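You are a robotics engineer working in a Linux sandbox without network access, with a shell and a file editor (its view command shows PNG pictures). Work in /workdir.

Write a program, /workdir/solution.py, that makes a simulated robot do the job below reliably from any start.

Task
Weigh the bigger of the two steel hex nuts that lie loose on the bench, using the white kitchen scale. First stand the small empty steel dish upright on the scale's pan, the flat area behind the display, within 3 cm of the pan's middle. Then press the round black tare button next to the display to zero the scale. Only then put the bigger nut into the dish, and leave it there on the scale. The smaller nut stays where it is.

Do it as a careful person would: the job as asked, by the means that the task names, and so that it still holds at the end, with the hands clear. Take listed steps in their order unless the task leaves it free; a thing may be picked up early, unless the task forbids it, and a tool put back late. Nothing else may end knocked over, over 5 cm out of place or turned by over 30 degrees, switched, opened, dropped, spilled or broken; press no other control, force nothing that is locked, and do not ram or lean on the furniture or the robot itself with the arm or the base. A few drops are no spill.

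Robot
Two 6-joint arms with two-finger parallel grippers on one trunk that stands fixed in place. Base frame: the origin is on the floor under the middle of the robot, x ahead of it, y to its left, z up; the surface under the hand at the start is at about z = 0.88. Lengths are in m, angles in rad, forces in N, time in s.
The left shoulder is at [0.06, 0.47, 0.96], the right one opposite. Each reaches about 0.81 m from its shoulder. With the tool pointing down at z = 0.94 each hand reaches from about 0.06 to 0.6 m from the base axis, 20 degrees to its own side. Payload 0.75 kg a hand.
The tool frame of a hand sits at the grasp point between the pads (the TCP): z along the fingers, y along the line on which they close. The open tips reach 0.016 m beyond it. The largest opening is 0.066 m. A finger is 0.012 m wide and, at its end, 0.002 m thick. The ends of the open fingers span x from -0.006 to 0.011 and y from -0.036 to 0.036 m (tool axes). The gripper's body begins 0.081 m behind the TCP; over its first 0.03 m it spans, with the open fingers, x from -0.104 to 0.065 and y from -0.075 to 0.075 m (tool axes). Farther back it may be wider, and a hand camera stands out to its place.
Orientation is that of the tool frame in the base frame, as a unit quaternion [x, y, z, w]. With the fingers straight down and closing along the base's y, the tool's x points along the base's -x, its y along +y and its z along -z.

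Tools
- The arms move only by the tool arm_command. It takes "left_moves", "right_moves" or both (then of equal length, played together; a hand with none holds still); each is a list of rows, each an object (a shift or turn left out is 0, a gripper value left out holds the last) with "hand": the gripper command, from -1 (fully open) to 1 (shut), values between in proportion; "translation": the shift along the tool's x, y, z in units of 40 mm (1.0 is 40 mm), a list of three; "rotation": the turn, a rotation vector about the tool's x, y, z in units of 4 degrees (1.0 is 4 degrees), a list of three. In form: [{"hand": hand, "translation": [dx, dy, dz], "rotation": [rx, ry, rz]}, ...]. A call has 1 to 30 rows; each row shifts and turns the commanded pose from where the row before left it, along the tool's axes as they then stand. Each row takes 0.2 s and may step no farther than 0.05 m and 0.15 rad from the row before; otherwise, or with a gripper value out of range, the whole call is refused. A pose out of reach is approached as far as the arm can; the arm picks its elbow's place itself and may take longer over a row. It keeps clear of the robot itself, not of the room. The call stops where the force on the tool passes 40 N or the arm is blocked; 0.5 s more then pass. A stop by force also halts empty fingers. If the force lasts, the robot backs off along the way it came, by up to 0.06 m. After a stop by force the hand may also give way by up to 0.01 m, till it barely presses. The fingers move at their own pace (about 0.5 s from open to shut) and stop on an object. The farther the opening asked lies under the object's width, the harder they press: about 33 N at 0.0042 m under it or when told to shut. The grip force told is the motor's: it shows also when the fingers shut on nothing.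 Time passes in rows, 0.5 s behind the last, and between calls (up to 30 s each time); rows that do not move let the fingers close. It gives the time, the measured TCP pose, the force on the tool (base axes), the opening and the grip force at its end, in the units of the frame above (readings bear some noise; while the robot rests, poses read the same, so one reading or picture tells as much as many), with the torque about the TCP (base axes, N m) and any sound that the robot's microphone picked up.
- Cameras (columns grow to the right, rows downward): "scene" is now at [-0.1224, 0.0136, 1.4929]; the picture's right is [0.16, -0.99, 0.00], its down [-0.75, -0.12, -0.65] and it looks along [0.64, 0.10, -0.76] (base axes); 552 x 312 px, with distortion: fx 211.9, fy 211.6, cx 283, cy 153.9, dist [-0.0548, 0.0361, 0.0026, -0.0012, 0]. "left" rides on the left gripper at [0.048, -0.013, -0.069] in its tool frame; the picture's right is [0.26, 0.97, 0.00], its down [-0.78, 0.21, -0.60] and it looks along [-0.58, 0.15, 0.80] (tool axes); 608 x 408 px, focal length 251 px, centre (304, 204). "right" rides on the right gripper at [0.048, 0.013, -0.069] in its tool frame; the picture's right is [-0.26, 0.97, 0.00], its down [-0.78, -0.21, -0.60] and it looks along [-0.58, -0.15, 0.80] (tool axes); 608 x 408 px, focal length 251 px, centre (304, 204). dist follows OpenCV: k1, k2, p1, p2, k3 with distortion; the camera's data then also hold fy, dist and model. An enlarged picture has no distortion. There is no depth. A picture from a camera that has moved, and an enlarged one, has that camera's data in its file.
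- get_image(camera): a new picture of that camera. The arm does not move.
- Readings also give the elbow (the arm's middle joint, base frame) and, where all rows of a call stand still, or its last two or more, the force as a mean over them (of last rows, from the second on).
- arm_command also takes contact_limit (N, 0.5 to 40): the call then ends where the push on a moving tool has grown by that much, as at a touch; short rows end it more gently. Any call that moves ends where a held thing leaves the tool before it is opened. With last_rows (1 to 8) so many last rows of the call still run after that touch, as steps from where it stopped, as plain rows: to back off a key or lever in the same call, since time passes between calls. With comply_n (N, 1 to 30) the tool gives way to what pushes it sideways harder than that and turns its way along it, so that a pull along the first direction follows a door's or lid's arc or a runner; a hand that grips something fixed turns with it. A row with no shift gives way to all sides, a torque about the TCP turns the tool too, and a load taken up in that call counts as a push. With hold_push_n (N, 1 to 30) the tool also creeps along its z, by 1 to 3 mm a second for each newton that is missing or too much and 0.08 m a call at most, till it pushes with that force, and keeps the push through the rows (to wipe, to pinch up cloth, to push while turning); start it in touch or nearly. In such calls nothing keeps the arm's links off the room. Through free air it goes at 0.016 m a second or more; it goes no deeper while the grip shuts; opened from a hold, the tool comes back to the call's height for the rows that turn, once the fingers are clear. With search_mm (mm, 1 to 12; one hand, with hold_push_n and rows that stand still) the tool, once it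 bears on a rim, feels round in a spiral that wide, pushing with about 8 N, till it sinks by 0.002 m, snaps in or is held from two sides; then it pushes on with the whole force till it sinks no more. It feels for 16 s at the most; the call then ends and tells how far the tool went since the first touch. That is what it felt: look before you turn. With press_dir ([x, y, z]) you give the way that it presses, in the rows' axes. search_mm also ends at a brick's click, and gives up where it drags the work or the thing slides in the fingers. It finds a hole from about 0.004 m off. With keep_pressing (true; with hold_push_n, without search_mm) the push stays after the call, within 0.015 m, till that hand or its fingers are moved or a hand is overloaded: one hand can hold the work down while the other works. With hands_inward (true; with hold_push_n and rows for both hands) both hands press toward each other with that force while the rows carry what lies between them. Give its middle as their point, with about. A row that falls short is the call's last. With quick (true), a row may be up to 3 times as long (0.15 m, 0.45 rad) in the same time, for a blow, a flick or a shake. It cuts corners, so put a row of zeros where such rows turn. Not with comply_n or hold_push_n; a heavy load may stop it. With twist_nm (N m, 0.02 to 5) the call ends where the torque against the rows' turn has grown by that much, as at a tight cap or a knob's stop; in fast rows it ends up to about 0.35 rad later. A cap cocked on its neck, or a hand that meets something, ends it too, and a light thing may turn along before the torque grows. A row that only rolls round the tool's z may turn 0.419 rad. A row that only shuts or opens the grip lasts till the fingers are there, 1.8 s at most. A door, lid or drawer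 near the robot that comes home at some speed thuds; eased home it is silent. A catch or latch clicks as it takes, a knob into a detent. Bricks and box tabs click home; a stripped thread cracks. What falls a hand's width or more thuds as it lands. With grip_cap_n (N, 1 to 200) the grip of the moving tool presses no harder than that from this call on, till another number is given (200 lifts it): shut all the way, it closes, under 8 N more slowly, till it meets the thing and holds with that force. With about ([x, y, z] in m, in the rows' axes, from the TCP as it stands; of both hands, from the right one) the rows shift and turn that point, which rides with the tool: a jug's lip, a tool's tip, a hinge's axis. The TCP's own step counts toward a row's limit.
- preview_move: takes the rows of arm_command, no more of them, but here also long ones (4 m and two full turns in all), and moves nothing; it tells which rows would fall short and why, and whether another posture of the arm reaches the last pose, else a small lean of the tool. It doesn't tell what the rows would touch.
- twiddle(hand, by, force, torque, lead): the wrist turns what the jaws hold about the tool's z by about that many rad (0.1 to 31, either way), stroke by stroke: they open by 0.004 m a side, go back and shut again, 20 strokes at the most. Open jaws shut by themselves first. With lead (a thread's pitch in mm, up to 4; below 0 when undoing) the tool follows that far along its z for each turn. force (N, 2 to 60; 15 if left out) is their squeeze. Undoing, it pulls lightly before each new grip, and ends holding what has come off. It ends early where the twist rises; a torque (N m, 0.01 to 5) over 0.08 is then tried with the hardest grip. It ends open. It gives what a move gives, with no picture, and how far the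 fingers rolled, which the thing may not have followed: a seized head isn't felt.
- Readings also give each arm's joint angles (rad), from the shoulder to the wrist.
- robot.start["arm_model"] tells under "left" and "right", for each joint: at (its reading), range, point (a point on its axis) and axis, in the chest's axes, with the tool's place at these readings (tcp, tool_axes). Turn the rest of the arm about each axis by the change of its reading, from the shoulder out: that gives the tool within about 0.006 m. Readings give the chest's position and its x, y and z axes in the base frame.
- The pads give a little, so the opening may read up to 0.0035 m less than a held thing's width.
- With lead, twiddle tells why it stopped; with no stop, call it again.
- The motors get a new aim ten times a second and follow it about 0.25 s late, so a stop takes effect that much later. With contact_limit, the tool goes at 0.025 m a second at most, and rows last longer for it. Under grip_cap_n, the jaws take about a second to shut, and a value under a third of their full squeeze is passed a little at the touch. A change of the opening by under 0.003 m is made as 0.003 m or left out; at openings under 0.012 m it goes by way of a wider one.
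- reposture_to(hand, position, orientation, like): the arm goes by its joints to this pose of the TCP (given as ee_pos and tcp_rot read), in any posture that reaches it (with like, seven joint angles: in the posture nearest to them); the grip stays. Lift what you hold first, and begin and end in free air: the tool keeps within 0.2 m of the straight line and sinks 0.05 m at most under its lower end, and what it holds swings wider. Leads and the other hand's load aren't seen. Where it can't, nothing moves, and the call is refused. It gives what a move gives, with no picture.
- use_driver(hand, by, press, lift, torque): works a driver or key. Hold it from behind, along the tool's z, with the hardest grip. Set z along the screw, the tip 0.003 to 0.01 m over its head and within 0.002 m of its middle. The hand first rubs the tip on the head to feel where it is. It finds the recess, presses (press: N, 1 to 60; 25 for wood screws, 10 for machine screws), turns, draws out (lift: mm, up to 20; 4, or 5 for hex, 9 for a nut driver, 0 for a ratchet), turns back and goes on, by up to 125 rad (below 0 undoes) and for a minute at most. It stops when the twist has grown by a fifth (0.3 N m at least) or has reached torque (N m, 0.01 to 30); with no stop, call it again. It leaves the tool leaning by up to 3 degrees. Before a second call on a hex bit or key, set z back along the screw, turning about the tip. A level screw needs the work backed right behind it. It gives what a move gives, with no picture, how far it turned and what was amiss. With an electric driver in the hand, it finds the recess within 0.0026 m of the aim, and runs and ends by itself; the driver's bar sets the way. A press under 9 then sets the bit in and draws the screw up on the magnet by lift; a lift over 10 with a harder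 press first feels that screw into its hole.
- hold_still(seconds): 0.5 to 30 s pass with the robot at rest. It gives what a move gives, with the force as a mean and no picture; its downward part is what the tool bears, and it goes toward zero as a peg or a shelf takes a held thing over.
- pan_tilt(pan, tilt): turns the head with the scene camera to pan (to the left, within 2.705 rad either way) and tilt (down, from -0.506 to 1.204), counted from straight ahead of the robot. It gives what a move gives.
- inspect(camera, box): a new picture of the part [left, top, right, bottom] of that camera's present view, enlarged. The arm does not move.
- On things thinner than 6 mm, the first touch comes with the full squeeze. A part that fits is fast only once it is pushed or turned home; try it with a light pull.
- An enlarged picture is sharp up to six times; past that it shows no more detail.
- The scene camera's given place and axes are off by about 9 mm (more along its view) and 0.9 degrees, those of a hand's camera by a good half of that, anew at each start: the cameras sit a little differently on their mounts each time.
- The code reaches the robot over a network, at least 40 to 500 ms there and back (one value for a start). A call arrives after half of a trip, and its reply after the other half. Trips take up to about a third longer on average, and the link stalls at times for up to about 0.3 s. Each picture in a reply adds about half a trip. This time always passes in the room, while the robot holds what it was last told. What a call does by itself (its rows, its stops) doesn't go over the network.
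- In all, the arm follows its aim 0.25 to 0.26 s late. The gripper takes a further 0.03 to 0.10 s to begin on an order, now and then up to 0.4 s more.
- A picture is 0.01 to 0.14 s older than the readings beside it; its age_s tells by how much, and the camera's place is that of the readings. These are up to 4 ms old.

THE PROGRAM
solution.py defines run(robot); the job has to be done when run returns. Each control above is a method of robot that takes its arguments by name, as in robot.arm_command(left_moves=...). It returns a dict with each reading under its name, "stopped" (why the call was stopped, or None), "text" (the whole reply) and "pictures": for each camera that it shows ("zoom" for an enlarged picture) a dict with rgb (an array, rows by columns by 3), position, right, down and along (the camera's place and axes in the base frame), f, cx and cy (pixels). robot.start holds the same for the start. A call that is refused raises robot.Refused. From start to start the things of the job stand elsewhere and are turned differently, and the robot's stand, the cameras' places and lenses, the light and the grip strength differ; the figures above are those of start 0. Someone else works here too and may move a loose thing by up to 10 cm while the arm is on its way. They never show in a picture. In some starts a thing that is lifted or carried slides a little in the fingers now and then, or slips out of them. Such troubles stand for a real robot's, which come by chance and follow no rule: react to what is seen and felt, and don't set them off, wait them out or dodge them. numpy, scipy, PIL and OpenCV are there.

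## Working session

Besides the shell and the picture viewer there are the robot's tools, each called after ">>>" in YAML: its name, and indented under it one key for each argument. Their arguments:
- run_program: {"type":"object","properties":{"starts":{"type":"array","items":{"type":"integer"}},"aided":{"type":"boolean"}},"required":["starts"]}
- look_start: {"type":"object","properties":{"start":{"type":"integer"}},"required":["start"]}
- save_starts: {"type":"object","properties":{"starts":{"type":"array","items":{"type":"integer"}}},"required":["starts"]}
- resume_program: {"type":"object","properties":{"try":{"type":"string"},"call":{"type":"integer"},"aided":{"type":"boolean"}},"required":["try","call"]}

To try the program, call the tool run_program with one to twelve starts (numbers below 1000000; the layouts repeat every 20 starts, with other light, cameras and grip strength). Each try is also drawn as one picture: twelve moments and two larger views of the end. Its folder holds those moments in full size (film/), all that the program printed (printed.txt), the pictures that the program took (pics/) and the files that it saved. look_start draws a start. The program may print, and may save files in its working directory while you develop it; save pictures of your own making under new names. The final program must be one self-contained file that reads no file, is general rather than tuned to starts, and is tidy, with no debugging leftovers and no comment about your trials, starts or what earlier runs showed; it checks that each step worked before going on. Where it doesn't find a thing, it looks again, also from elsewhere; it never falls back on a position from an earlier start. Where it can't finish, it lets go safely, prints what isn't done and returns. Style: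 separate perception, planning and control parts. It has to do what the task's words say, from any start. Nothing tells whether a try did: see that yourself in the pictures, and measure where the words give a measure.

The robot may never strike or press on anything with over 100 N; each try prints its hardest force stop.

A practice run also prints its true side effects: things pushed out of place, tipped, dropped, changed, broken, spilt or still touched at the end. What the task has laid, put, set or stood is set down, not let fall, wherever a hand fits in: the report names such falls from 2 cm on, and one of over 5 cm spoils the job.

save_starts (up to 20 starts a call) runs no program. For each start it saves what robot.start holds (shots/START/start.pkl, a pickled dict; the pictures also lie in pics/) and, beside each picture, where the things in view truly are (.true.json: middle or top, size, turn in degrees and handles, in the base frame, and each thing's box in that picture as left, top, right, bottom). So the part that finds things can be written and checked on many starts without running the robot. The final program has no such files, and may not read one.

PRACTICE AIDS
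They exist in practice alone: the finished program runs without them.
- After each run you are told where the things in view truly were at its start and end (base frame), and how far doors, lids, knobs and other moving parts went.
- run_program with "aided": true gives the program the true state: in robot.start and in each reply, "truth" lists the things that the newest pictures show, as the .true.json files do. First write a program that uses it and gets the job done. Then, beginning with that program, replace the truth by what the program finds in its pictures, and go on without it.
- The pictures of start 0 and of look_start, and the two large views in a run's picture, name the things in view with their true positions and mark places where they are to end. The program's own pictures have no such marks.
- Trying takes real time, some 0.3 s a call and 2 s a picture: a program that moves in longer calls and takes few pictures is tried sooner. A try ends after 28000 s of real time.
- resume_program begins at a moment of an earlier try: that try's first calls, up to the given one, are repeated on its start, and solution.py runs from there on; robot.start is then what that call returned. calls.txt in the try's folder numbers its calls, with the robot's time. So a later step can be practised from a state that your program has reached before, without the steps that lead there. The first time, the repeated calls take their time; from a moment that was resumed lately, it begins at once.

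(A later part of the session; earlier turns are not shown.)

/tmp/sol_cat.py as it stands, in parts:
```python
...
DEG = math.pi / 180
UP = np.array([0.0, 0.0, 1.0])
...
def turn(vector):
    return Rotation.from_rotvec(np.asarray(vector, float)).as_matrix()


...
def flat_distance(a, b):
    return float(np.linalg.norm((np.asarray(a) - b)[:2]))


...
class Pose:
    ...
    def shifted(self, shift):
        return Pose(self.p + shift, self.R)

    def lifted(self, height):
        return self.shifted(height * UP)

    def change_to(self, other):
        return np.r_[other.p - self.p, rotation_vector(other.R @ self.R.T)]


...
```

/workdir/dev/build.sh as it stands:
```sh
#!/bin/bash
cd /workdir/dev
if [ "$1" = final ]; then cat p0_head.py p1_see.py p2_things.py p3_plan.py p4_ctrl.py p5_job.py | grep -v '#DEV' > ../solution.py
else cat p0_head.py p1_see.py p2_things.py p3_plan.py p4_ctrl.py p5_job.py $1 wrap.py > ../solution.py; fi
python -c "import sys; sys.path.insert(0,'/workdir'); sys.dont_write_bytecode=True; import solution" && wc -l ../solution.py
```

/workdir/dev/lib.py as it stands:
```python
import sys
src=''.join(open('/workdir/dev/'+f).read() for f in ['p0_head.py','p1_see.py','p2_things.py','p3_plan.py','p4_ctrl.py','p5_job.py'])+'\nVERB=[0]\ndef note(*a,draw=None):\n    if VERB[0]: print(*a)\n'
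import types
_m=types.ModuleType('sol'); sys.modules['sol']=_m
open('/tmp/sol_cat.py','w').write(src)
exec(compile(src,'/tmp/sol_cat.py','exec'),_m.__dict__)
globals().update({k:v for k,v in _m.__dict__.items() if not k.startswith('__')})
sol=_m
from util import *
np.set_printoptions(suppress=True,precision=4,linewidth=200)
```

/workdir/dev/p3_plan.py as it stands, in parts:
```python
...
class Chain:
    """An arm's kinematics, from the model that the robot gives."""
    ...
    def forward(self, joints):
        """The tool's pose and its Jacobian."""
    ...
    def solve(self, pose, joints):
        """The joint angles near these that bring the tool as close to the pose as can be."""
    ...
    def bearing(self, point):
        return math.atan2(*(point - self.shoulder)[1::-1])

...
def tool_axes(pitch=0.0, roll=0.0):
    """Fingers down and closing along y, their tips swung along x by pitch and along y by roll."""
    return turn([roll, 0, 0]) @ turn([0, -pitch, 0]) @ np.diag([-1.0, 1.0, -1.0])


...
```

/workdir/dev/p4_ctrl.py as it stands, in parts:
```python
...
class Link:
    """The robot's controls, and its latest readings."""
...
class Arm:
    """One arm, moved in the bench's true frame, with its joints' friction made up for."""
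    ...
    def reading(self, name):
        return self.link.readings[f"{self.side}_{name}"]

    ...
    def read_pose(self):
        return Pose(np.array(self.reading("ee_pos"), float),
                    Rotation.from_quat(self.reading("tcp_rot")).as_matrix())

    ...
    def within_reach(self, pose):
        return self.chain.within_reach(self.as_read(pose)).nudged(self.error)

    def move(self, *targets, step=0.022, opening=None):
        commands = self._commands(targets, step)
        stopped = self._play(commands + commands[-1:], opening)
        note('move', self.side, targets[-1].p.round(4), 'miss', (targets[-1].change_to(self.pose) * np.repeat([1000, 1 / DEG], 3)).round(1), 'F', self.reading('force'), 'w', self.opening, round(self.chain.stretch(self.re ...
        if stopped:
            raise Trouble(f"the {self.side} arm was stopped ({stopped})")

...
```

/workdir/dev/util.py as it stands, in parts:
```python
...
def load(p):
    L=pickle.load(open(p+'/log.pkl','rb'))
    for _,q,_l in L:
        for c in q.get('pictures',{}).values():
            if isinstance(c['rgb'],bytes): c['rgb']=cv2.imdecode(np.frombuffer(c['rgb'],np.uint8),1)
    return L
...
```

View /workdir/dev/a.png

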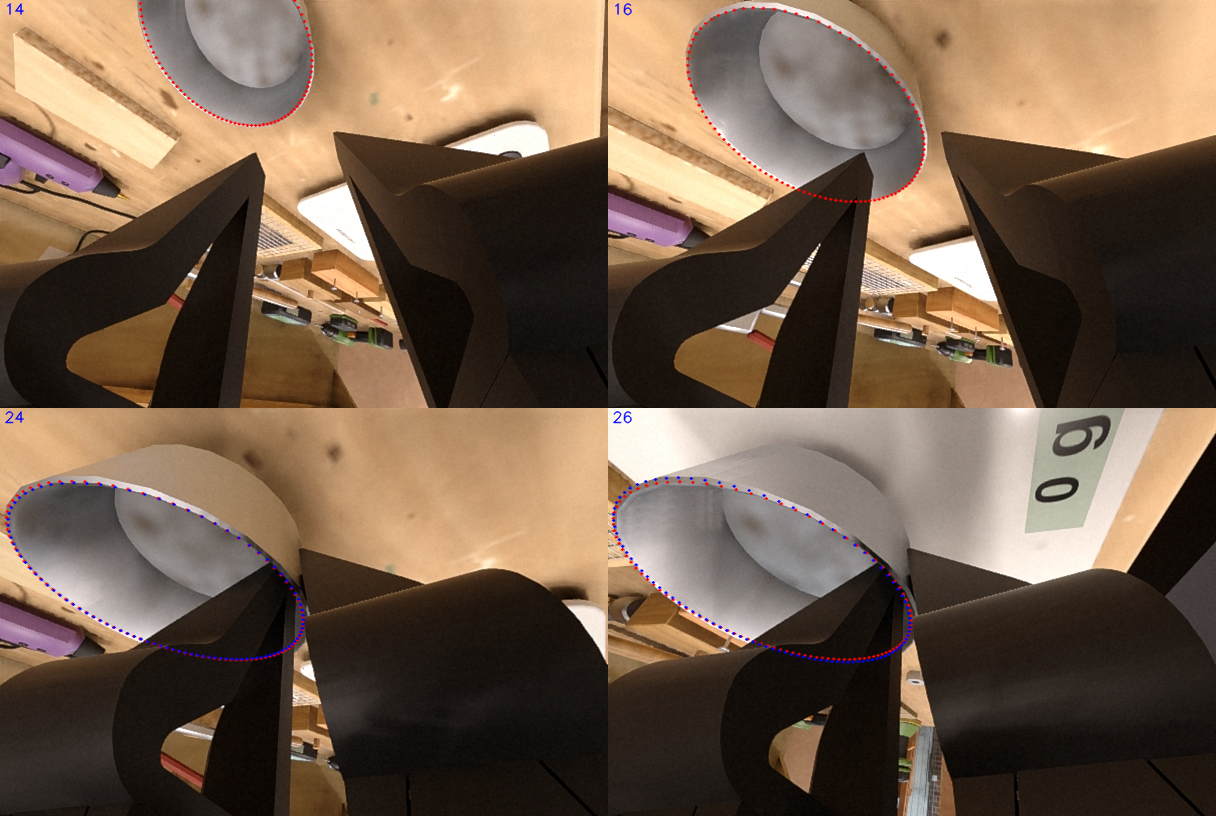

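```bash
cd /workdir/dev; grep -n -E "LAYOUT|TROUBLE|plan|push" ../runs/011_start0/notes.txt | cut -c1-200; grep -A22 " push " ../runs/011_start0/notes.txt | cut -c1-330 | head -30
```

```text
13:[12 6s] LAYOUT scale [0.395  0.0098 0.898 ] zero True dish [ 0.4118 -0.2199  0.9159] inf nut [0.4423 0.2995 0.8932] small [0.415 0.26  0.888]
14:[12 6s] plan right 1.05 yaws 62 90 z [ 0.28 -0.21 -0.94]
39:[26 31s] TROUBLE the dish is not in the fingers
53:[39 46s] LAYOUT scale [0.395  0.0098 0.898 ] zero True dish [ 0.4027 -0.2188  0.9159] inf nut [0.4423 0.2995 0.8932] small [0.415 0.26  0.888]
54:[39 46s] plan right 1.0 yaws 62 90 z [ 0.28 -0.21 -0.94]
77:[50 66s] TROUBLE the dish is not in the fingers
91:[63 82s] LAYOUT scale [0.395  0.0098 0.898 ] zero True dish [ 0.3991 -0.2167  0.9159] inf nut [0.4423 0.2995 0.8932] small [0.415 0.26  0.888]
92:[63 82s] plan right 1.01 yaws 56 90 z [ 0.28 -0.21 -0.94]
113:[76 102s] TROUBLE the dish is not in the fingers
127:[89 114s] LAYOUT scale [0.395  0.0097 0.898 ] zero True dish [ 0.3969 -0.223   0.9159] inf nut [0.4423 0.2995 0.8932] small [0.416 0.26  0.888]
128:[89 114s] plan right 0.99 yaws 60 90 z [ 0.28 -0.21 -0.94]
152:[103 137s] TROUBLE the dish is not in the fingers
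166:[116 153s] LAYOUT scale [0.395  0.0098 0.898 ] zero True dish [ 0.3784 -0.2378  0.9164] inf nut [0.4423 0.2995 0.8932] small [0.415 0.26  0.888]
167:[116 153s] plan right 1.0 yaws 59 90 z [ 0.28 -0.21 -0.94]
187:[129 176s] TROUBLE the scale is no longer where it was
201:[142 192s] LAYOUT scale [0.395  0.0098 0.898 ] zero True dish [ 0.3736 -0.2424  0.9159] inf nut [0.4423 0.2995 0.8932] small [0.416 0.26  0.888]
202:[142 192s] plan right 1.01 yaws 61 90 z [ 0.28 -0.21 -0.94]
224:[154 213s] TROUBLE the dish is not in the fingers
238:[167 229s] LAYOUT scale [0.395  0.0098 0.898 ] zero True dish [ 0.3727 -0.2464  0.9161] inf nut [0.4423 0.2995 0.8932] small [0.415 0.26  0.888]
239:[167 229s] plan right 1.0 yaws 59 90 z [ 0.28 -0.21 -0.94]
263:[180 251s] TROUBLE the dish is not in the fingers
277:[193 267s] LAYOUT scale [0.395  0.0098 0.898 ] zero True dish [ 0.3725 -0.2474  0.9159] inf nut [0.4423 0.2995 0.8932] small [0.416 0.26  0.888]
278:[193 267s] plan right 1.0 yaws 56 90 z [ 0.28 -0.21 -0.94]
310:[216 299s] LAYOUT scale [0.395  0.0097 0.898 ] zero False dish [0.4071 0.012  0.9339] 0.0063 nut [0.4423 0.2995 0.8932] small [0.415 0.26  0.888]
311:[216 299s] plan right 0.17 yaws 60 60 z [ 0.14  0.   -0.99]
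326:[225 316s] push [ 0.  -0.2 -0.9  0.7 -0.5  0. ] time_s: 316.2
357:[233 322s] LAYOUT scale [0.395  0.0098 0.898 ] zero True dish [0.4071 0.0119 0.9339] 0.0063 nut [0.4423 0.2995 0.8932] small [0.415 0.26  0.888]
358:[233 322s] plan left 2.14 yaws -94 -60 z [ 0.28  0.   -0.96]
381:[245 345s] TROUBLE the dish is no longer where it was
423:[273 390s] TROUBLE the dish is not to be seen
458:[294 418s] TROUBLE the dish is not to be seen
491:[315 445s] TROUBLE the dish is not to be seen
523:[336 472s] TROUBLE the dish is not to be seen
[225 316s] push [ 0.  -0.2 -0.9  0.7 -0.5  0. ] time_s: 316.2
left_ee_pos: [0.3305, 0.3408, 1.1487]
left_tcp_rot: [-0.002, 1.0, -0.004, -0.002]
left_force: [4.1, -1.4, 5.5]
left_mean force: [4.05, -1.57, 5.28]
left_torque: [0.19, 0.29, 0.01]
left_width: 0.066
left_grasp_force: 0.0
left_joint angles: [0.44, -0.157, 0.0, 1.449, 0.01, 1.852, 0.445]
left_elbow: [0.0709, 0.465, 1.266]
right_ee_pos: [0.3056, -0.0422, 0.9137]
right_tcp_rot: [-0.462, 0.884, 0.041, 0.06]
right_force: [0.9, -2.3, 8.2]
right_mean force: [6.84, 9.06, 8.19]
right_torque: [0.0, 0.07, 0.01]
right_width: 0.0
right_grasp_force: 23.1
right_joint angles: [1.047, 0.433, 0.0, 1.463, 0.007, 1.101, 0.082]
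right_elbow: [0.15, -0.3141, 1.2072]
right joints allow a turn about the tool's z of: [2.967, -3.142]
chest position: [-0.0002, 0.0, 0.9599]
chest axes: [[1.0, 0.0, 0.0002], [0.0, 1.0, 0.0002], [-0.0002, -0.0002, 1.0]]
head pan, tilt: [0.0, 0.901]
```

```bash
cd /workdir/dev; sed -n '296,301p;311,325p;349,351p;358,395p' ../runs/011_start0/notes.txt | cut -c1-170; python - <<'E'
from util import *
L=load('../runs/011_start0')
print(L[225][1]['text'][-600:])
E
```

```text
[204 287s] fix [ 0.4 -2.   4.7  0.2 -0.1 -0.3]
[204 287s] fit dish 0.53 0.69 True [-0.4  0.   0.4] [-0.2 -1.  -0.3]
[205 288s] move right [0.3667 0.0135 0.9408] miss [ 0.6  0.4  0.9  0.4 -0.1  0. ] F [3.0, 2.5, 5.1] w 0.002 0.868 None
[206 290s] feel [0.3667 0.0135 0.9288] miss [-1.2 -1.4  6.1 -0.2 -0.2  0.1] F [-7.3, -12.0, -3.8] stopped in row 7 (right hand): the force on the tool changed by as much 
[207 292s] feel [0.3667 0.0135 0.9288] miss [-1.7 -1.9  6.  -0.7  0.1 -0.1] F [2.8, 4.1, 0.9] stopped in row 2 (right hand): the force on the tool changed by as much as w
[208 293s] grip 0.022 0.022 0.1
[216 299s] plan right 0.17 yaws 60 60 z [ 0.14  0.   -0.99]
[217 307s] move right [ 0.3117 -0.0399  0.9974] miss [-7.7  8.   3.7  0.2 -1.1  0.6] F [-9.2, -18.3, -5.1] w 0.066 0.859 None
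[218 307s] locate 49 54 [0.5 0.5 0.5] [0.08 0.14 0.06] [-0.1  0.1 -0.5  0.4  0.   0.1] True
[218 307s] fix [-0.7  1.8 -3.3  1.   0.1  0.1]
[218 307s] on_scale 0.84 0.93 [-0.3  0.7 -1.2] [ 0.19 -0.06 -0.05]
[218 307s] fix [-0.2  0.9 -1.   0.2 -0.1 -0. ]
[219 309s] move right [ 0.3117 -0.0399  0.9424] miss [-0.9 -3.2 -0.1 -0.2  0.   0.1] F [1.6, 2.6, 6.4] w 0.0 0.821 None
[220 309s] locate 11 15 [0.4 1.2 0.6] [0.42 0.23 0.11] [-0.   0.   0.4  0.4  0.3 -0.1] True
[220 309s] fix [-0.3  0.4  1.8  0.5  0.3 -0.1]
[220 309s] on_scale 0.42 0.91 [-0.1  0.  -1.4] [-0.09  0.09  0.16]
[220 309s] fix [-0.3  0.  -1.5 -0.1  0.1  0.2]
[221 311s] move right [ 0.3117 -0.0399  0.9204] miss [-0.6  1.5 -0.2  0.  -0.  -0.1] F [2.6, 1.7, 6.9] w 0.0 0.814 None
[222 312s] move right [ 0.3117 -0.0399  0.9204] miss [-0.4  0.  -2.2 -0.   0.1  0. ] F [5.8, 13.8, 1.1] w 0.0 0.812 None
[223 313s] move right [ 0.3117 -0.0399  0.9204] miss [ 1.9 -1.8  0.1 -0.4  0.1 -0.2] F [3.1, 6.7, -1.6] w 0.0 0.815 None
[224 314s] move right [ 0.3117 -0.0399  0.9204] miss [-0.1  0.8 -3.1  0.1  0.   0.2] F [10.4, 15.1, 3.1] w 0.0 0.812 None
[226 318s] move right [ 0.3116 -0.0393  0.9664] miss [ -1.8  -0.6 -13.5  -0.8   0.6   0. ] F [-0.3, -0.6, -9.8] w 0.0 0.83 None
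[227 322s] move right [ 0.33 -0.34  1.15] miss [-5.3 -3.4  2.2  0.8 -0.1 -0.1] F [0.6, 1.7, -9.2] w 0.066 0.8 None
[231 322s] fit_scale 1.0 0.99
[233 322s] plan left 2.14 yaws -94 -60 z [ 0.28  0.   -0.96]
[234 330s] move left [0.4421 0.2969 0.9799] miss [ 1.  -3.1 -5.7  0.5  0.4 -0.1] F [-16.0, 3.7, -3.5] w 0.042 0.733 None
[235 330s] locate 25 27 [0.9 0.5 0.6] [0.19 0.22 0.13] [-0.2 -0.3 -0.1  0.1 -0.2 -0.5] True
[235 330s] fix [-5.6 -4.5 -1.6  0.3 -0.7 -1.9]
[235 330s] fit bigger nut 1.0 1.0 True [-0.7  0.2  1.6] [ 0.  -0.  -0.3]
[235 330s] seen [0.4423 0.3009 0.8948] -94.1
[236 332s] move left [0.4421 0.2983 0.9266] miss [ 0.3 -0.3 -1.5 -0.2  0.3 -0.4] F [3.3, -1.8, 6.4] w 0.042 0.702 None
[237 332s] locate 27 30 [0.6 0.3 0.3] [0.12 0.15 0.1 ] [ 0.1 -0.1 -0.1 -0.2  0.2 -0.4] True
[237 332s] fix [-0.4 -0.6 -0.3 -0.2  0.2 -0.4]
[237 332s] fit bigger nut 1.0 0.95 True [ 0.6  0.3 -1. ] [0.  0.  0.2]
[237 332s] seen [0.4423 0.3011 0.8939] -94.0
[238 334s] move left [0.4422 0.2984 0.9216] miss [-1.  -0.9 -1.4  0.2  0.4 -0.1] F [13.1, -2.3, 1.0] w 0.042 0.698 None
[239 335s] move left [0.4422 0.2984 0.9006] miss [ 0.5 -0.1  2.3 -0.2 -0.4 -0.1] F [3.9, -0.8, 7.0] w 0.042 0.685 None
[240 336s] move left [0.4422 0.2984 0.9006] miss [-0.7  0.2 -0.3 -0.1  0.2  0.2] F [-6.7, 1.7, 1.1] w 0.042 0.684 None
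[241 338s] grip 0.0 0.0288 33.1
[242 342s] move left [0.4193 0.099  0.9334] miss [ 0.8  0.6  2.2  0.3 -0.3 -0.2] F [-13.8, 15.0, -4.5] w 0.0288 0.798 None
[243 342s] locate 9 12 [0.9 1.4 1.2] [0.54 0.47 0.23] [ 0.2 -0.1 -0.   0.1 -0.4  0.1] False
[244 345s] move left [0.4084 0.0097 0.9634] miss [ 1.2  0.  -1.3 -0.   0.1 -0.1] F [-15.2, 21.1, -5.8] w 0.0288 0.906 None
[245 345s] locate 20 22 [0.7 0.7 0.4] [0.16 0.15 0.1 ] [ 0.1 -0.1 -0.1  0.  -0.4  0.4] True
[245 345s] fix [ 4.3 -0.1 -0.4  0.  -1.5  1.3]
[245 345s] fit dish 0.67 0.58 True [-1.4 -0.1  0.9] [ 0.1 -0.  -0.2]
[245 345s] fit dish 0.6 0.07 True [-1.8 -0.7  0. ] [ 0.  0. -0.]
[245 345s] fit dish 0.47 0.09 True [0.2 1.1 0.5] [ 0. -0. -0.]
[245 345s] TROUBLE the dish is no longer where it was
[246 352s] move left [0.4412 0.2988 0.9617] miss [-2.4 -0.6 -8.4 -0.1  0.9 -0. ] F [18.3, -6.3, -1.8] w 0.0288 0.721 None
[247 353s] feel [0.4412 0.2988 0.8962] miss [-1.1 -0.9 54.8 -0.3  0.2  0.2] F [0.1, -0.2, -1.6] stopped in row 3 (left hand): the force on the tool changed by as much as 
[248 354s] feel [0.4412 0.2988 0.8962] miss [-2.9  0.  53.3  0.   0.8  0.1] F [-6.7, 0.4, -3.2] stopped in row 2 (left hand): the force on the tool changed by as much as 
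[249 356s] feel [0.4412 0.2988 0.8962] miss [-4.2  0.6 53.  -0.   1.2 -0.1] F [-1.1, -0.8, -1.0] stopped in row 2 (left hand): the force on the tool changed by as much as
[250 357s] grip 0.0408 0.0408 0.0
[251 359s] move left [0.4352 0.3005 0.9993] miss [ 1.3 -0.4 -5.   0.4  1.2  0.4] F [-0.7, -0.2, -9.6] w 0.0408 0.759 None
[252 363s] move left [0.33 0.34 1.15] miss [ 0.7 -0.8  4.  -0.6 -0.7 -0.8] F [1.1, 1.1, -10.1] w 0.0658 0.812 None
[256 363s] fit_scale 1.0 0.89
[256 363s] likely dish [(0.45, array([0.293, 0.313, 0.916])), (0.45, array([0.396, 0.119, 0.916])), (0.42, array([0.43 , 0.119, 0.916]))]
[257 363s] fit dish 1.0 0.16 False [-1.3 -1.7 -0.2] [-0.   0.   0.2]
[258 363s] fit dish 1.0 0.17 True [-0.1  1.5 -0. ] [ 0. -0.  0.]
[259 363s] fit dish 1.0 0.09 True [ 0.7 -1.   0. ] [0.  0.  0.1]
[260 369s] move left [0.353  0.0097 1.028 ] miss [0.1 1.8 0.8 0.2 0.2 0.2] F [-14.9, 25.5, -12.0] w 0.0658 0.954 None
[261 369s] locate 43 48 [0.5 0.5 0.3] [0.08 0.12 0.04] [ 0.3  0.2  0.3 -0.1  0.1  0.4] True
.449, 0.01, 1.852, 0.445]
left_elbow: [0.0709, 0.465, 1.266]
right_ee_pos: [0.3056, -0.0422, 0.9137]
right_tcp_rot: [-0.462, 0.884, 0.041, 0.06]
right_force: [0.9, -2.3, 8.2]
right_mean force: [6.84, 9.06, 8.19]
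right_torque: [0.0, 0.07, 0.01]
right_width: 0.0
right_grasp_force: 23.1
right_joint angles: [1.047, 0.433, 0.0, 1.463, 0.007, 1.101, 0.082]
right_elbow: [0.15, -0.3141, 1.2072]
right joints allow a turn about the tool's z of: [2.967, -3.142]
chest position: [-0.0002, 0.0, 0.9599]
chest axes: [[1.0, 0.0, 0.0002], [0.0, 1.0, 0.0002], [-0.0002, -0.0002, 1.0]]
head pan, tilt: [0.0, 0.901]
```

```bash
cd /workdir/dev; cat > probe5.py <<'E'

def run(robot):
    L=Link(robot); arms={h:Arm(L,h) for h in('left','right')}; rng=np.random.default_rng(1); out=[]
    arms['left'].move(Pose(np.array([.33,.34,1.15]),tool_axes()))
    arms['right'].move(Pose(np.array([.33,-.34,1.15]),tool_axes()))
    for h,sg in(('left',1),('right',-1)):
        a=arms[h]
        for k in range(9):
            p=np.array([rng.uniform(.25,.44),sg*rng.uniform(0.0,.35),rng.uniform(1.0,1.03)])
            T=a.within_reach(Pose(p,turn(UP*(a.chain.bearing(p)+rng.uniform(-.8,.8)))@tool_axes(rng.uniform(0,.45),rng.choice([0,0,.2,-.2]))))
            for T2 in [T,T.lifted(-.03),T.lifted(-.034),a.within_reach(T.shifted(rng.normal(0,.006,3)-.02*UP))]:
                a.move(T2,step=.03 if T2 is T else .01)
                out.append((h,T2.p,T2.R,a.commanded.p,a.commanded.R,a.slack,a.read_pose.p,a.read_pose.R,a.joints,a.reading('force'),a.reading('torque')))
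        a.move(Pose(np.array([.33,.34*sg,1.15]),tool_axes()),step=.03)
    import pickle; pickle.dump(out,open('moves.pkl','wb'))
E
./build.sh probe5.py
```

```text
1327 ../solution.py
```

>>> run_program:
  starts: [0,1,2]

```text
start 0: the program ran to its end; ended at 129 s after 76 calls; force stops 0; side effects: none; picture: runs/012_start0/film.png
truly, at the start (base frame, m): grit dish middle [0.406, -0.219, 0.898], turned 94.0 degrees; kitchen scale pan top [0.408, 0.01, 0.898], turned -90.0 degrees; kitchen scale tare button middle [0.304, -0.045, 0.899], slid to -0.0 (shut 0.0, open 0.002); m-sixteen hex nut middle [0.437, 0.3, 0.886], turned -4.0 degrees; kitchen scale middle [0.39, 0.01, 0.889], turned -90.0 degrees; right wire nail middle [0.56, 0.105, 0.926], slid to 0.0 (shut 0.0, open 0.016); left wire nail middle [0.56, 0.175, 0.926], slid to 0.0 (shut 0.0, open 0.016); plywood feeder base middle [0.57, -0.26, 0.886], turned -87.0 degrees; nailed rail middle [0.56, 0.14, 0.897], turned -90.0 degrees; right wood screw middle [0.56, 0.27, 0.925], slid to -0.0 (shut 0.0, open 0.018); mesh vent frame middle [0.595, -0.06, 0.889], turned -92.0 degrees; screwed cleat middle [0.56, 0.31, 0.897], turned -90.0 degrees; beech peg middle [0.64, 0.14, 0.926], slid to 0.0 (shut 0.0, open 0.014); beech makers plaque middle [0.56, -0.42, 0.887], turned -93.0 degrees; pegged joint middle [0.64, 0.14, 0.9], turned -90.0 degrees
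truly, at the end (base frame, m): grit dish middle [0.406, -0.219, 0.898], turned 94.0 degrees; kitchen scale pan top [0.408, 0.01, 0.898], turned -90.0 degrees; kitchen scale tare button middle [0.304, -0.045, 0.899], slid to -0.0 (shut 0.0, open 0.002); m-sixteen hex nut middle [0.437, 0.3, 0.886], turned -4.0 degrees; right wood screw middle [0.56, 0.27, 0.925], slid to -0.0 (shut 0.0, open 0.018); screwed cleat middle [0.56, 0.31, 0.897], turned -90.0 degrees; beech makers plaque middle [0.56, -0.42, 0.887], turned -93.0 degrees; left wire nail middle [0.56, 0.175, 0.926], slid to 0.0 (shut 0.0, open 0.016); plywood feeder base middle [0.57, -0.26, 0.886], turned -87.0 degrees; old batten middle [0.635, 0.31, 0.897], turned -90.0 degrees; nailed rail middle [0.56, 0.14, 0.897], turned -90.0 degrees; right wire nail middle [0.56, 0.105, 0.926], slid to 0.0 (shut 0.0, open 0.016); rough spare door middle [0.585, 0.51, 0.886], turned -88.0 degrees; rough ramp board middle [0.38, -0.67, 0.889], turned 0.0 degrees; kitchen scale middle [0.39, 0.01, 0.889], turned -90.0 degrees; beech peg middle [0.64, 0.14, 0.926], slid to 0.0 (shut 0.0, open 0.014)
truly, parts that move: kitchen scale tare button slides from 0 (shut) to 2 (open) mm: -0 at the start, -0 to -0 on the way, -0 at the end; right wire nail slides from 0 (shut) to 16 (open) mm: 0 at the start, 0 to 0 on the way, 0 at the end; left wire nail slides from 0 (shut) to 16 (open) mm: 0 at the start, 0 to 0 on the way, 0 at the end; right wood screw slides from 0 (shut) to 18 (open) mm: -0 at the start, -0 to -0 on the way, -0 at the end; beech peg slides from 0 (shut) to 14 (open) mm: 0 at the start, 0 to 0 on the way, 0 at the end; top left bench drawer slides from 0 (shut) to 421 (open) mm: 0 at the start, 0 to 0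 on the way, 0 at the end; glue gun switch turns from 0 (shut) to 60 (open) degrees: -0 at the start, -0 to -0 on the way, -0 at the end; glue gun trigger slides from 0 (shut) to 14 (open) mm: -0 at the start, -0 to -0 on the way, -0 at the end

start 1: the program ran to its end; ended at 150 s after 76 calls; force stops 0; side effects: none; picture: runs/012_start1/film.png
truly, at the start (base frame, m): grit dish middle [0.342, -0.248, 0.898], turned -60.0 degrees; kitchen scale pan top [0.358, 0.06, 0.898], turned -90.0 degrees; kitchen scale tare button middle [0.254, 0.005, 0.899], slid to -0.0 (shut 0.0, open 0.002); m-sixteen hex nut middle [0.348, 0.209, 0.886], turned 33.0 degrees; kitchen scale middle [0.34, 0.06, 0.889], turned -90.0 degrees; right wire nail middle [0.51, 0.155, 0.926], slid to 0.0 (shut 0.0, open 0.016); plywood feeder base middle [0.52, -0.21, 0.886], turned -87.0 degrees; left wire nail middle [0.51, 0.225, 0.926], slid to 0.0 (shut 0.0, open 0.016); nailed rail middle [0.51, 0.19, 0.897], turned -90.0 degrees; m-ten hex nut middle [0.36, 0.31, 0.884], turned -90.0 degrees; mesh vent frame middle [0.545, -0.01, 0.889], turned -92.0 degrees; beech makers plaque middle [0.51, -0.37, 0.887], turned -93.0 degrees; beech peg middle [0.59, 0.19, 0.926], slid to 0.0 (shut 0.0, open 0.014); pegged joint middle [0.59, 0.19, 0.9], turned -90.0 degrees; glue gun switch middle [0.654, -0.26, 0.921], turned to -0.0 degrees (shut 0.0, open 60.0); screwed cleat middle [0.51, 0.36, 0.897], turned -90.0 degrees
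truly, at the end (base frame, m): grit dish middle [0.342, -0.248, 0.898], turned -60.0 degrees; kitchen scale pan top [0.358, 0.06, 0.898], turned -90.0 degrees; kitchen scale tare button middle [0.254, 0.005, 0.899], slid to -0.0 (shut 0.0, open 0.002); m-sixteen hex nut middle [0.348, 0.209, 0.886], turned 33.0 degrees; m-ten hex nut middle [0.36, 0.31, 0.884], turned -90.0 degrees; left wood screw middle [0.51, 0.4, 0.925], slid to -0.0 (shut 0.0, open 0.018); left wire nail middle [0.51, 0.225, 0.926], slid to 0.0 (shut 0.0, open 0.016); screwed cleat middle [0.51, 0.36, 0.897], turned -90.0 degrees; beech makers plaque middle [0.51, -0.37, 0.887], turned -93.0 degrees; right wire nail middle [0.51, 0.155, 0.926], slid to 0.0 (shut 0.0, open 0.016); nailed rail middle [0.51, 0.19, 0.897], turned -90.0 degrees; plywood feeder base middle [0.52, -0.21, 0.886], turned -87.0 degrees; old batten middle [0.585, 0.36, 0.897], turned -90.0 degrees; beech peg middle [0.59, 0.19, 0.926], slid to 0.0 (shut 0.0, open 0.014); kitchen scale middle [0.34, 0.06, 0.889], turned -90.0 degrees; rough ramp board middle [0.33, -0.62, 0.889], turned 0.0 degrees
truly, parts that move: kitchen scale tare button slides from 0 (shut) to 2 (open) mm: -0 at the start, -0 to -0 on the way, -0 at the end; right wire nail slides from 0 (shut) to 16 (open) mm: 0 at the start, 0 to 0 on the way, 0 at the end; left wire nail slides from 0 (shut) to 16 (open) mm: 0 at the start, 0 to 0 on the way, 0 at the end; beech peg slides from 0 (shut) to 14 (open) mm: 0 at the start, 0 to 0 on the way, 0 at the end; glue gun switch turns from 0 (shut) to 60 (open) degrees: -0 at the start, -0 to -0 on the way, -0 at the end; left wood screw slides from 0 (shut) to 18 (open) mm: -0 at the start, -0 to -0 on the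 way, -0 at the end; staple gun lever turns from 0 (shut) to 20 (open) degrees: -0 at the start, -0 to -0 on the way, -0 at the end; glue gun trigger slides from 0 (shut) to 14 (open) mm: -0 at the start, -0 to -0 on the way, -0 at the end

start 2: the program ran to its end; ended at 151 s after 76 calls; force stops 0; side effects: none; picture: runs/012_start2/film.png
truly, at the start (base frame, m): grit dish middle [0.311, -0.253, 0.898], turned -113.0 degrees; kitchen scale pan top [0.358, 0.06, 0.898], turned -90.0 degrees; kitchen scale tare button middle [0.254, 0.005, 0.899], slid to -0.0 (shut 0.0, open 0.002); m-sixteen hex nut middle [0.251, 0.201, 0.886], turned -7.0 degrees; kitchen scale middle [0.34, 0.06, 0.889], turned -90.0 degrees; right wire nail middle [0.51, 0.155, 0.926], slid to 0.0 (shut 0.0, open 0.016); left wire nail middle [0.51, 0.225, 0.926], slid to 0.0 (shut 0.0, open 0.016); nailed rail middle [0.51, 0.19, 0.897], turned -90.0 degrees; m-ten hex nut middle [0.36, 0.31, 0.884], turned -90.0 degrees; plywood feeder base middle [0.52, -0.21, 0.886], turned -87.0 degrees; mesh vent frame middle [0.545, -0.01, 0.889], turned -92.0 degrees; beech peg middle [0.59, 0.19, 0.926], slid to 0.0 (shut 0.0, open 0.014); pegged joint middle [0.59, 0.19, 0.9], turned -90.0 degrees; beech makers plaque middle [0.51, -0.37, 0.887], turned -93.0 degrees; screwed cleat middle [0.51, 0.36, 0.897], turned -90.0 degrees; staple gun lever middle [0.698, 0.007, 0.996], turned to -0.0 degrees (shut 0.0, open 20.0)
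truly, at the end (base frame, m): grit dish middle [0.388, -0.248, 0.898], turned -114.0 degrees; kitchen scale pan top [0.358, 0.06, 0.898], turned -90.0 degrees; kitchen scale tare button middle [0.254, 0.005, 0.899], slid to -0.0 (shut 0.0, open 0.002); m-sixteen hex nut middle [0.251, 0.201, 0.886], turned -7.0 degrees; m-ten hex nut middle [0.36, 0.31, 0.884], turned -90.0 degrees; left wire nail middle [0.51, 0.225, 0.926], slid to 0.0 (shut 0.0, open 0.016); screwed cleat middle [0.51, 0.36, 0.897], turned -90.0 degrees; beech makers plaque middle [0.51, -0.37, 0.887], turned -93.0 degrees; right wire nail middle [0.51, 0.155, 0.926], slid to 0.0 (shut 0.0, open 0.016); nailed rail middle [0.51, 0.19, 0.897], turned -90.0 degrees; plywood feeder base middle [0.52, -0.21, 0.886], turned -87.0 degrees; old batten middle [0.585, 0.36, 0.897], turned -90.0 degrees; beech peg middle [0.59, 0.19, 0.926], slid to 0.0 (shut 0.0, open 0.014); rough ramp board middle [0.33, -0.62, 0.889], turned 0.0 degrees; kitchen scale middle [0.34, 0.06, 0.889], turned -90.0 degrees; pegged joint middle [0.59, 0.19, 0.9], turned -90.0 degrees
truly, parts that move: kitchen scale tare button slides from 0 (shut) to 2 (open) mm: -0 at the start, -0 to -0 on the way, -0 at the end; right wire nail slides from 0 (shut) to 16 (open) mm: 0 at the start, 0 to 0 on the way, 0 at the end; left wire nail slides from 0 (shut) to 16 (open) mm: 0 at the start, 0 to 0 on the way, 0 at the end; beech peg slides from 0 (shut) to 14 (open) mm: 0 at the start, 0 to 0 on the way, 0 at the end; staple gun lever turns from 0 (shut) to 20 (open) degrees: -0 at the start, -0 to -0 on the way, -0 at the end; top left bench drawer slides from 0 (shut) to 421 (open) mm: 0 at the start, 0 to 0 on the way, 0 at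 the end; glue gun switch turns from 0 (shut) to 60 (open) degrees: -0 at the start, -0 to -0 on the way, -0 at the end; glue gun trigger slides from 0 (shut) to 14 (open) mm: -0 at the start, -0 to -0 on the way, -0 at the end
```

```bash
cd /workdir/dev; cat > t9.py <<'E'
from lib import *
D=[]
for s in(0,1,2):
    S=pickle.load(open(f'../shots/{s}/start.pkl','rb')); M=pickle.load(open(f'../runs/012_start{s}/moves.pkl','rb'))
    for side in('left','right'):
        c=Chain(S['arm_model'][side],S['chest position']); E=[];TAU=[];SL=[];Q=[];MISS=[]
        for h,tp,tR,cp,cR,sl,rp,rR,j,F,Tq in M:
            if h!=side: continue
            q=c.solve(Pose(rp,rR),j); qc=c.solve(Pose(cp,cR),q); J=c.forward(q)[1]
            E.append((qc-q)/DEG); TAU.append(J.T@np.r_[F,Tq]); SL.append(sl); Q.append(q); MISS.append((rp-tp)*1000)
        E,TAU,SL,Q,MISS=map(np.array,(E,TAU,SL,Q,MISS)); D.append((s,side,E,TAU,SL,Q,MISS))
        print(s,side,'miss rms by kind',[np.sqrt((MISS[k::4]**2).mean(0)).round(1) for k in range(4)])
        o=[]
        for j in range(6):
            a,b=np.polyfit(TAU[:,j],E[:,j],1); r=(E[:,j]-a*TAU[:,j]-b).std()
            full=np.abs(SL[:,j])>.99; f,g=np.polyfit(SL[full,j],E[full,j],1) if full.sum()>4 else(0,0); r2=(E[full,j]-f*SL[full,j]-g).std() if full.sum()>4 else 0
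            o.append(f'  j{j}: deg/Nm {a:.3f} off {b:.2f} res {r:.3f} | fric {f:.2f} off {g:.2f} res {r2:.2f}')
        if s==0 or side=='left': print('\n'.join(o))
pickle.dump(D,open('D.pkl','wb'))
s,side,E,TAU,SL,Q,MISS=D[0]
dq=np.diff(Q,axis=0,prepend=Q[:1])/DEG
for k in range(16): print(E[k].round(2),SL[k].round(1),dq[k].round(2))
E
python t9.py
```

```text
0 left miss rms by kind [array([1.6, 1.7, 4. ]), array([1.1, 1. , 5.1]), array([0.6, 1. , 1.3]), array([0.7, 1. , 4.4])]
  j0: deg/Nm -0.114 off 0.15 res 0.233 | fric 0.10 off 0.16 res 0.23
  j1: deg/Nm -0.032 off 0.03 res 1.010 | fric 0.96 off -0.09 res 0.39
  j2: deg/Nm -0.111 off -0.38 res 0.244 | fric 0.58 off -0.45 res 0.19
  j3: deg/Nm -0.395 off -0.40 res 0.425 | fric -0.07 off -0.38 res 0.47
  j4: deg/Nm 0.061 off 0.12 res 0.270 | fric 0.25 off 0.13 res 0.22
  j5: deg/Nm 0.255 off 0.16 res 0.373 | fric 0.04 off 0.18 res 0.38
0 right miss rms by kind [array([1.3, 1.6, 3.9]), array([1.4, 1.3, 4.3]), array([0.6, 0.8, 1. ]), array([0.6, 1. , 3.3])]
  j0: deg/Nm -0.263 off 0.01 res 0.145 | fric 0.12 off 0.00 res 0.12
  j1: deg/Nm -0.282 off 0.04 res 0.823 | fric 1.09 off -0.39 res 0.27
  j2: deg/Nm -0.100 off -0.07 res 0.218 | fric 0.37 off -0.15 res 0.19
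  j3: deg/Nm -0.138 off -0.03 res 0.326 | fric 0.21 off -0.09 res 0.29
  j4: deg/Nm 0.058 off 0.04 res 0.256 | fric 0.21 off 0.08 res 0.18
  j5: deg/Nm -0.530 off 0.03 res 0.245 | fric 0.16 off 0.08 res 0.20
1 left miss rms by kind [array([1.4, 1.2, 4.3]), array([1.1, 1.9, 3.3]), array([1.4, 0.9, 2. ]), array([1.8, 0.9, 4. ])]
  j0: deg/Nm -0.232 off 0.25 res 0.258 | fric 0.15 off 0.28 res 0.24
  j1: deg/Nm 0.006 off -0.07 res 0.920 | fric 0.86 off -0.24 res 0.43
  j2: deg/Nm -0.112 off -0.06 res 0.397 | fric 0.59 off -0.15 res 0.35
  j3: deg/Nm -0.399 off -0.49 res 0.451 | fric 0.02 off -0.51 res 0.46
  j4: deg/Nm 0.065 off 0.08 res 0.422 | fric 0.36 off 0.11 res 0.29
  j5: deg/Nm -3.154 off 0.36 res 0.404 | fric 0.10 off 0.41 res 0.42
1 right miss rms by kind [array([1.8, 1.8, 4.2]), array([1.7, 1.7, 3.5]), array([0.6, 1.1, 0.7]), array([1. , 0.9, 3.2])]
2 left miss rms by kind [array([1.6, 1.7, 4. ]), array([1. , 1.1, 3.8]), array([0.6, 0.6, 1.2]), array([0.6, 1. , 4.3])]
  j0: deg/Nm -0.258 off 0.34 res 0.256 | fric 0.12 off 0.42 res 0.27
  j1: deg/Nm -0.067 off 0.17 res 0.948 | fric 0.90 off 0.02 res 0.36
  j2: deg/Nm -0.106 off -0.18 res 0.204 | fric 0.52 off -0.27 res 0.18
  j3: deg/Nm -0.286 off -0.53 res 0.514 | fric 0.09 off -0.56 res 0.52
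  j4: deg/Nm 0.049 off -0.10 res 0.259 | fric 0.19 off -0.09 res 0.23
  j5: deg/Nm -4.621 off 0.41 res 0.478 | fric 0.16 off 0.49 res 0.49
2 right miss rms by kind [array([1.5, 1.5, 3.2]), array([1.1, 1. , 2.6]), array([0.7, 1. , 0.8]), array([0.7, 0.8, 3.2])]
[ 0.21 -0.8   0.21 -0.6  -0.25  0.31] [-1. -1.  1.  1. -1.  1.] [0. 0. 0. 0. 0. 0.]
[ 0.24  0.86  0.18 -0.82 -0.26  0.42] [-1.  1.  1.  1. -1. -1.] [-0.3   1.33  4.66  0.41 -5.92 -1.37]
[ 0.28  1.02  0.09 -0.74 -0.14  0.29] [-0.7  1.   1.  -1.  -1.   1. ] [ 0.05  0.52  0.62 -0.56 -0.95  1.16]
[ 0.53 -0.73 -0.86 -0.93  0.04  0.71] [-1. -1. -1.  1.  1. -1.] [-0.76 -1.17 -1.65  0.81  3.91 -1.69]
[ 0.12 -0.34 -1.07 -0.26  0.48 -0.25] [ 1. -1. -1.  1.  1. -1.] [ 20.09 -11.73   4.73   2.32  -0.05 -58.71]
[ 0.18  1.26 -0.08 -0.6   0.05  0.41] [-1.  1.  1.  1. -1. -1.] [-1.35  1.46  4.62  1.58 -5.91 -2.67]
[ 0.47  1.28 -0.19 -0.55  0.22  0.67] [ 1.  1.  1. -1. -1.  1.] [ 0.65  0.6   0.71 -0.61 -0.85  0.74]
[ 0.24 -0.36 -0.93 -0.44  0.37  0.51] [-1.  -1.  -1.   0.3  1.   1. ] [-0.56 -1.35 -1.87  0.18  3.89  0.26]
[ 0.04  1.01 -1.21  0.22  0.66  0.04] [ 1.  1. -1. -1.  1.  1.] [ 16.84  45.13 -55.91 -12.28  22.28  48.91]
[-0.29  0.97  0.1   0.14 -0.1  -0.36] [-1.  1.  1.  1. -1. -1.] [-0.75  0.8   4.21  1.16 -4.97 -0.29]
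[ 0.08  0.81  0.23 -0.27 -0.19  0.1 ] [ 0.4  1.   1.  -1.  -1.   0.8] [ 0.05  0.24  0.76 -0.29 -0.77  0.15]
[ 0.13  0.78 -0.76 -0.27  0.07  0.08] [ 1.  1. -1. -1.  1.  1.] [ 0.6   3.28 -5.74 -0.13  2.72  0.38]
[-0.19 -1.49  0.29 -0.07 -0.26  0.02] [-1. -1.  1. -1. -1.  1.] [-2.17 -6.11  6.18 -7.14 -2.09 23.79]
[ 0.12 -1.3   0.08 -0.08 -0.12 -0.14] [ 0.5 -1.   1.  -1.  -1.   1. ] [ 0.14 -0.34  4.73 -0.09 -5.14  1.1 ]
[ 0.01  0.31  0.21 -0.11 -0.32 -0.13] [ 0.3  1.   1.  -1.  -1.   0.7] [ 0.06 -0.02  0.21 -0.03 -0.35 -0.12]
[-0.24  1.11 -1.29  0.12  0.72 -0.29] [-1.  1. -1.  1.  1. -1.] [-0.96  1.65 -4.8   0.39  2.51 -1.66]
```

```bash
cd /workdir/dev; cat > t10.py <<'E'
from lib import *
for s in(0,1,2):
    S=pickle.load(open(f'../shots/{s}/start.pkl','rb')); M=pickle.load(open(f'../runs/012_start{s}/moves.pkl','rb'))
    for side in('left','right'):
        c=Chain(S['arm_model'][side],S['chest position']); R=[]
        for h,tp,tR,cp,cR,sl,rp,rR,j,F,Tq in M:
            if h!=side: continue
            q=c.solve(Pose(rp,rR),j); J=c.forward(q)[1]
            R.append((q,J,Pose(rp,rR),Pose(cp,cR),sl,J.T@np.r_[F,Tq]))
        def errs(x):
            off=Pose(np.zeros(3),turn(x[3:6]))
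            return np.array([np.linalg.solve(J,r.change_to(Pose(cm.p+x[:3],off.R@cm.R)))/DEG for q,J,r,cm,sl,tau in R])
        TAU=np.array([r[5] for r in R]); SL=np.array([r[4] for r in R]); Q=np.array([r[0] for r in R])
        def res(x): return (errs(x[:6]*.001)-TAU*x[6:12]-x[12:18]).ravel()
        f=least_squares(res,np.zeros(18)); r=f.fun.reshape(-1,6)
        print(s,side,'cart',f.x[:6].round(1),'slope',f.x[6:12].round(2),'off',f.x[12:].round(2),'res',r.std(0).round(2))
        if s==0 and side=='left':
            E=errs(f.x[:6]*.001); dq=np.diff(Q,axis=0,prepend=Q[:1])/DEG
            for k in range(20): print(E[k].round(2),TAU[k].round(2),dq[k].round(1),(Q[k,1]/DEG).round())
E
python t10.py
```

```text
0 left cart [  3.   -1.4   5.5 -14.9 -17.2   3.1] slope [-0.11 -0.02 -0.12  0.04  0.07 -0.74] off [ 0.02 -0.37 -0.77 -0.37 -0.32  0.15] res [0.19 1.   0.26 0.16 0.28 0.25]
[-0.02 -1.16 -0.31 -0.15 -0.6   0.14] [-0.22 -0.63 -5.47 -0.01 -2.85 -0.07] [0. 0. 0. 0. 0. 0.] -15.0
[ 0.01  0.39 -0.26 -0.33 -0.58  0.18] [ 0.26 -1.82 -2.32  0.14 -0.14 -0.03] [-0.3  1.3  4.7  0.4 -5.9 -1.4] -14.0
[ 0.06  0.53 -0.34 -0.26 -0.45  0.05] [-0.01 -2.22 -2.71  0.06 -0.32  0.  ] [ 0.1  0.5  0.6 -0.6 -0.9  1.2] -13.0
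[ 0.3  -1.19 -1.34 -0.43 -0.25  0.51] [ 0.5   2.76  2.4   0.11 -0.29  0.01] [-0.8 -1.2 -1.7  0.8  3.9 -1.7] -15.0
[-0.05 -0.73 -1.57 -0.28  0.07 -0.28] [-0.35  2.58  2.79 -0.32 -0.12  0.02] [ 20.1 -11.7   4.7   2.3  -0.  -58.7] -26.0
[-0.    0.78 -0.51 -0.57 -0.34  0.33] [ 0.13 -1.9  -2.52  0.35 -0.15  0.07] [-1.4  1.5  4.6  1.6 -5.9 -2.7] -25.0
[ 0.3   0.77 -0.61 -0.55 -0.15  0.62] [-0.46 -1.96 -2.84 -0.02 -0.3   0.04] [ 0.6  0.6  0.7 -0.6 -0.9  0.7] -24.0
[ 0.05 -0.83 -1.4  -0.41  0.    0.45] [ 0.48  2.62  2.79  0.02 -0.16 -0.03] [-0.6 -1.3 -1.9  0.2  3.9  0.3] -26.0
[-0.01  0.64 -1.58 -0.19  0.17  0.22] [-0.66  2.12  6.66 -0.01  4.09 -0.03] [ 16.8  45.1 -55.9 -12.3  22.3  48.9] 20.0
[-0.35  0.51 -0.15 -0.26 -0.63 -0.15] [ 0.08 -3.17 -2.94 -0.12 -0.52  0.01] [-0.8  0.8  4.2  1.2 -5.  -0.3] 20.0
[ 0.03  0.34 -0.01 -0.67 -0.72  0.32] [-0.21 -3.   -2.82 -0.14 -0.48 -0.06] [ 0.   0.2  0.8 -0.3 -0.8  0.1] 21.0
[ 0.08  0.34 -1.01 -0.68 -0.48  0.29] [-0.14  2.19  6.78  0.15  4.19 -0.04] [ 0.6  3.3 -5.7 -0.1  2.7  0.4] 24.0
[-0.25 -1.9  -0.   -0.46 -0.79  0.29] [ 0.77 -1.11 -6.57 -0.16 -4.32 -0.02] [-2.2 -6.1  6.2 -7.1 -2.1 23.8] 18.0
[ 0.07 -1.75 -0.14 -0.5  -0.66  0.17] [ 0.39 -0.89 -6.46 -0.32 -4.18  0.01] [ 0.1 -0.3  4.7 -0.1 -5.1  1.1] 17.0
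[-0.05 -0.12 -0.04 -0.53 -0.85  0.18] [ 0.36 -1.99 -3.34 -0.22 -1.28  0.03] [ 0.1 -0.   0.2 -0.  -0.4 -0.1] 17.0
[-0.31  0.71 -1.56 -0.26  0.16 -0.02] [ 0.05  2.36  6.85  0.47  3.96 -0.  ] [-1.   1.7 -4.8  0.4  2.5 -1.7] 19.0
[ 0.24 -1.27 -0.3  -0.35  0.05  0.55] [ 0.39 -0.35 -5.16  0.17 -3.61  0.03] [-29.5 -28.1  33.3  10.1  -6.7 -46.1] -9.0
[ 0.33  0.25 -0.14 -0.58 -0.54  0.53] [-0.16 -2.26 -2.95 -0.06 -0.43 -0.01] [ 1.1  0.5  4.7 -1.  -6.2  1.5] -9.0
[-0.26  0.42 -0.35 -0.33 -0.26 -0.18] [ 0.29 -2.23 -2.39  0.11 -0.12  0.03] [-0.2  0.4  0.8 -0.  -1.  -0.3] -8.0
[ 0.1   0.2  -1.08 -0.53 -0.21  0.17] [-0.32  1.2   5.53 -0.05  2.65  0.  ] [ 1.1  0.5 -2.6 -0.2  2.8  1.3] -8.0
0 right cart [  2.6   2.5   7.9  11.3 -13.2  -0.2] slope [-0.26 -0.26 -0.12 -0.01  0.07 -0.7 ] off [ 0.03 -0.2  -1.23 -0.09  0.46  0.09] res [0.15 0.82 0.22 0.19 0.29 0.22]
1 left cart [  2.4  -2.5   4.   -8.5 -22.6  -8.9] slope [-0.23  0.02 -0.12  0.2   0.07 -2.67] off [ 0.49 -0.34 -0.35 -0.85 -0.6   0.09] res [0.26 0.9  0.38 0.18 0.4  0.34]
1 right cart [  3.6   3.2   4.9  15.1 -16.4  -0.1] slope [-0.29 -0.24 -0.11  0.06  0.1  -3.38] off [ 0.09 -0.03 -0.8  -0.09 -0.4   0.1 ] res [0.2  0.62 0.34 0.22 0.4  0.29]
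2 left cart [  3.6  -1.7   6.2 -13.9 -23.2  -6.2] slope [-0.25 -0.05 -0.12  0.26  0.06 -2.89] off [ 0.25 -0.27 -0.65 -0.63 -0.65 -0.09] res [0.19 0.93 0.25 0.2  0.26 0.32]
2 right cart [  1.9   0.8   5.8   7.1 -11.4   1.7] slope [-0.23 -0.25 -0.13 -0.15  0.05  0.46] off [ 0.11 -0.14 -0.68 -0.42  0.17  0.11] res [0.16 0.59 0.22 0.23 0.25 0.27]
```

```bash
cd /workdir/dev; cat > t10.py <<'E'
from lib import *
for s in(0,1,2):
    S=pickle.load(open(f'../shots/{s}/start.pkl','rb')); M=pickle.load(open(f'../runs/012_start{s}/moves.pkl','rb'))
    for side in('left','right'):
        c=Chain(S['arm_model'][side],S['chest position']); R=[]
        for h,tp,tR,cp,cR,sl,rp,rR,j,F,Tq in M:
            if h!=side: continue
            q=c.solve(Pose(rp,rR),j); J=c.forward(q)[1]
            R.append((q,J,Pose(rp,rR),Pose(cp,cR),sl,flat_distance(Pose(rp,rR)@c.wrist,c.shoulder)))
        def errs(x):
            off=turn(x[3:6])
            return np.array([np.linalg.solve(J,r.change_to(Pose(cm.p+x[:3],cm.R@off)))/DEG for q,J,r,cm,sl,tau in R])
        RE=np.array([r[5] for r in R])[:,None]-.42; SL=np.array([r[4] for r in R]); Q=np.array([r[0] for r in R])
        dq=np.diff(Q,axis=0,prepend=Q[:1])/DEG; ok=(np.abs(SL)>.99)&(dq*SL>.15); ok[0::4]&=np.abs(dq[0::4])>10
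        def res(x): return np.r_[((errs(x[:6]*.001)-SL*(x[6:12]+x[12:18]*RE)-x[18:24]*RE)*ok).ravel(),x[12:24]*.01]
        f=least_squares(res,np.zeros(24),loss='soft_l1',f_scale=.1); r=f.fun[:-12].reshape(-1,6)
        print(s,side[0],'cart',f.x[:6].round(1),'fric',f.x[6:12].round(2),'/reach',f.x[12:18].round(1),'sag',f.x[18:24].round(1),'res',np.sqrt((r**2).sum(0)/ok.sum(0)).round(2))
E
python t10.py
```

```text
0 l cart [ 0.   0.4 -2.6 -0.7  3.6 -1.1] fric [0.11 1.12 0.54 0.01 0.36 0.04] /reach [ 0.2  1.8  0.6 -0.4  0.9 -0.3] sag [-1.3 -2.5  1.   5.3  0.7 -2.4] res [0.18 0.16 0.21 0.35 0.24 0.26]
0 r cart [-0.2  0.3 -4.4 -0.5 10.3 -1.9] fric [0.13 1.18 0.31 0.15 0.19 0.15] /reach [-0.1  1.6 -1.3  0.7 -0.3  0.7] sag [-0.3 -3.6  0.5  1.5  0.2 -0.3] res [0.12 0.14 0.18 0.19 0.14 0.21]
1 l cart [ 0.7  0.5 -2.9 -1.2  6.8  0.7] fric [0.18 1.04 0.56 0.11 0.32 0.08] /reach [ 0.1  1.5  0.1 -0.3 -0.  -0.4] sag [-0.7 -3.   1.7  3.  -0.6 -1.1] res [0.22 0.23 0.3  0.54 0.24 0.38]
1 r cart [ 0.5 -0.1 -3.  -1.4  6.3 -1.4] fric [0.11 0.94 0.47 0.24 0.3  0.12] /reach [-0.7  0.7  0.  -0.8  0.3 -0.7] sag [ 0.3 -2.4  1.4  0.4 -0.8  1.2] res [0.22 0.13 0.26 0.22 0.28 0.25]
2 l cart [ 0.4  1.6 -1.3  0.8  5.6 -0.4] fric [0.12 1.02 0.53 0.06 0.2  0.19] /reach [-0.2  1.6  0.1 -0.8 -0.2 -1.7] sag [-1.1 -2.9  1.9  3.4 -1.  -3.2] res [0.2  0.16 0.16 0.47 0.2  0.34]
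2 r cart [-0.1 -0.2 -3.1 -3.8  7.2 -0.6] fric [0.09 0.98 0.42 0.22 0.2  0.1 ] /reach [-0.   1.2  0.5  1.   0.6 -0.8] sag [-0.8 -2.9 -0.2  1.1  1.1 -0.2] res [0.12 0.13 0.14 0.27 0.13 0.24]
```

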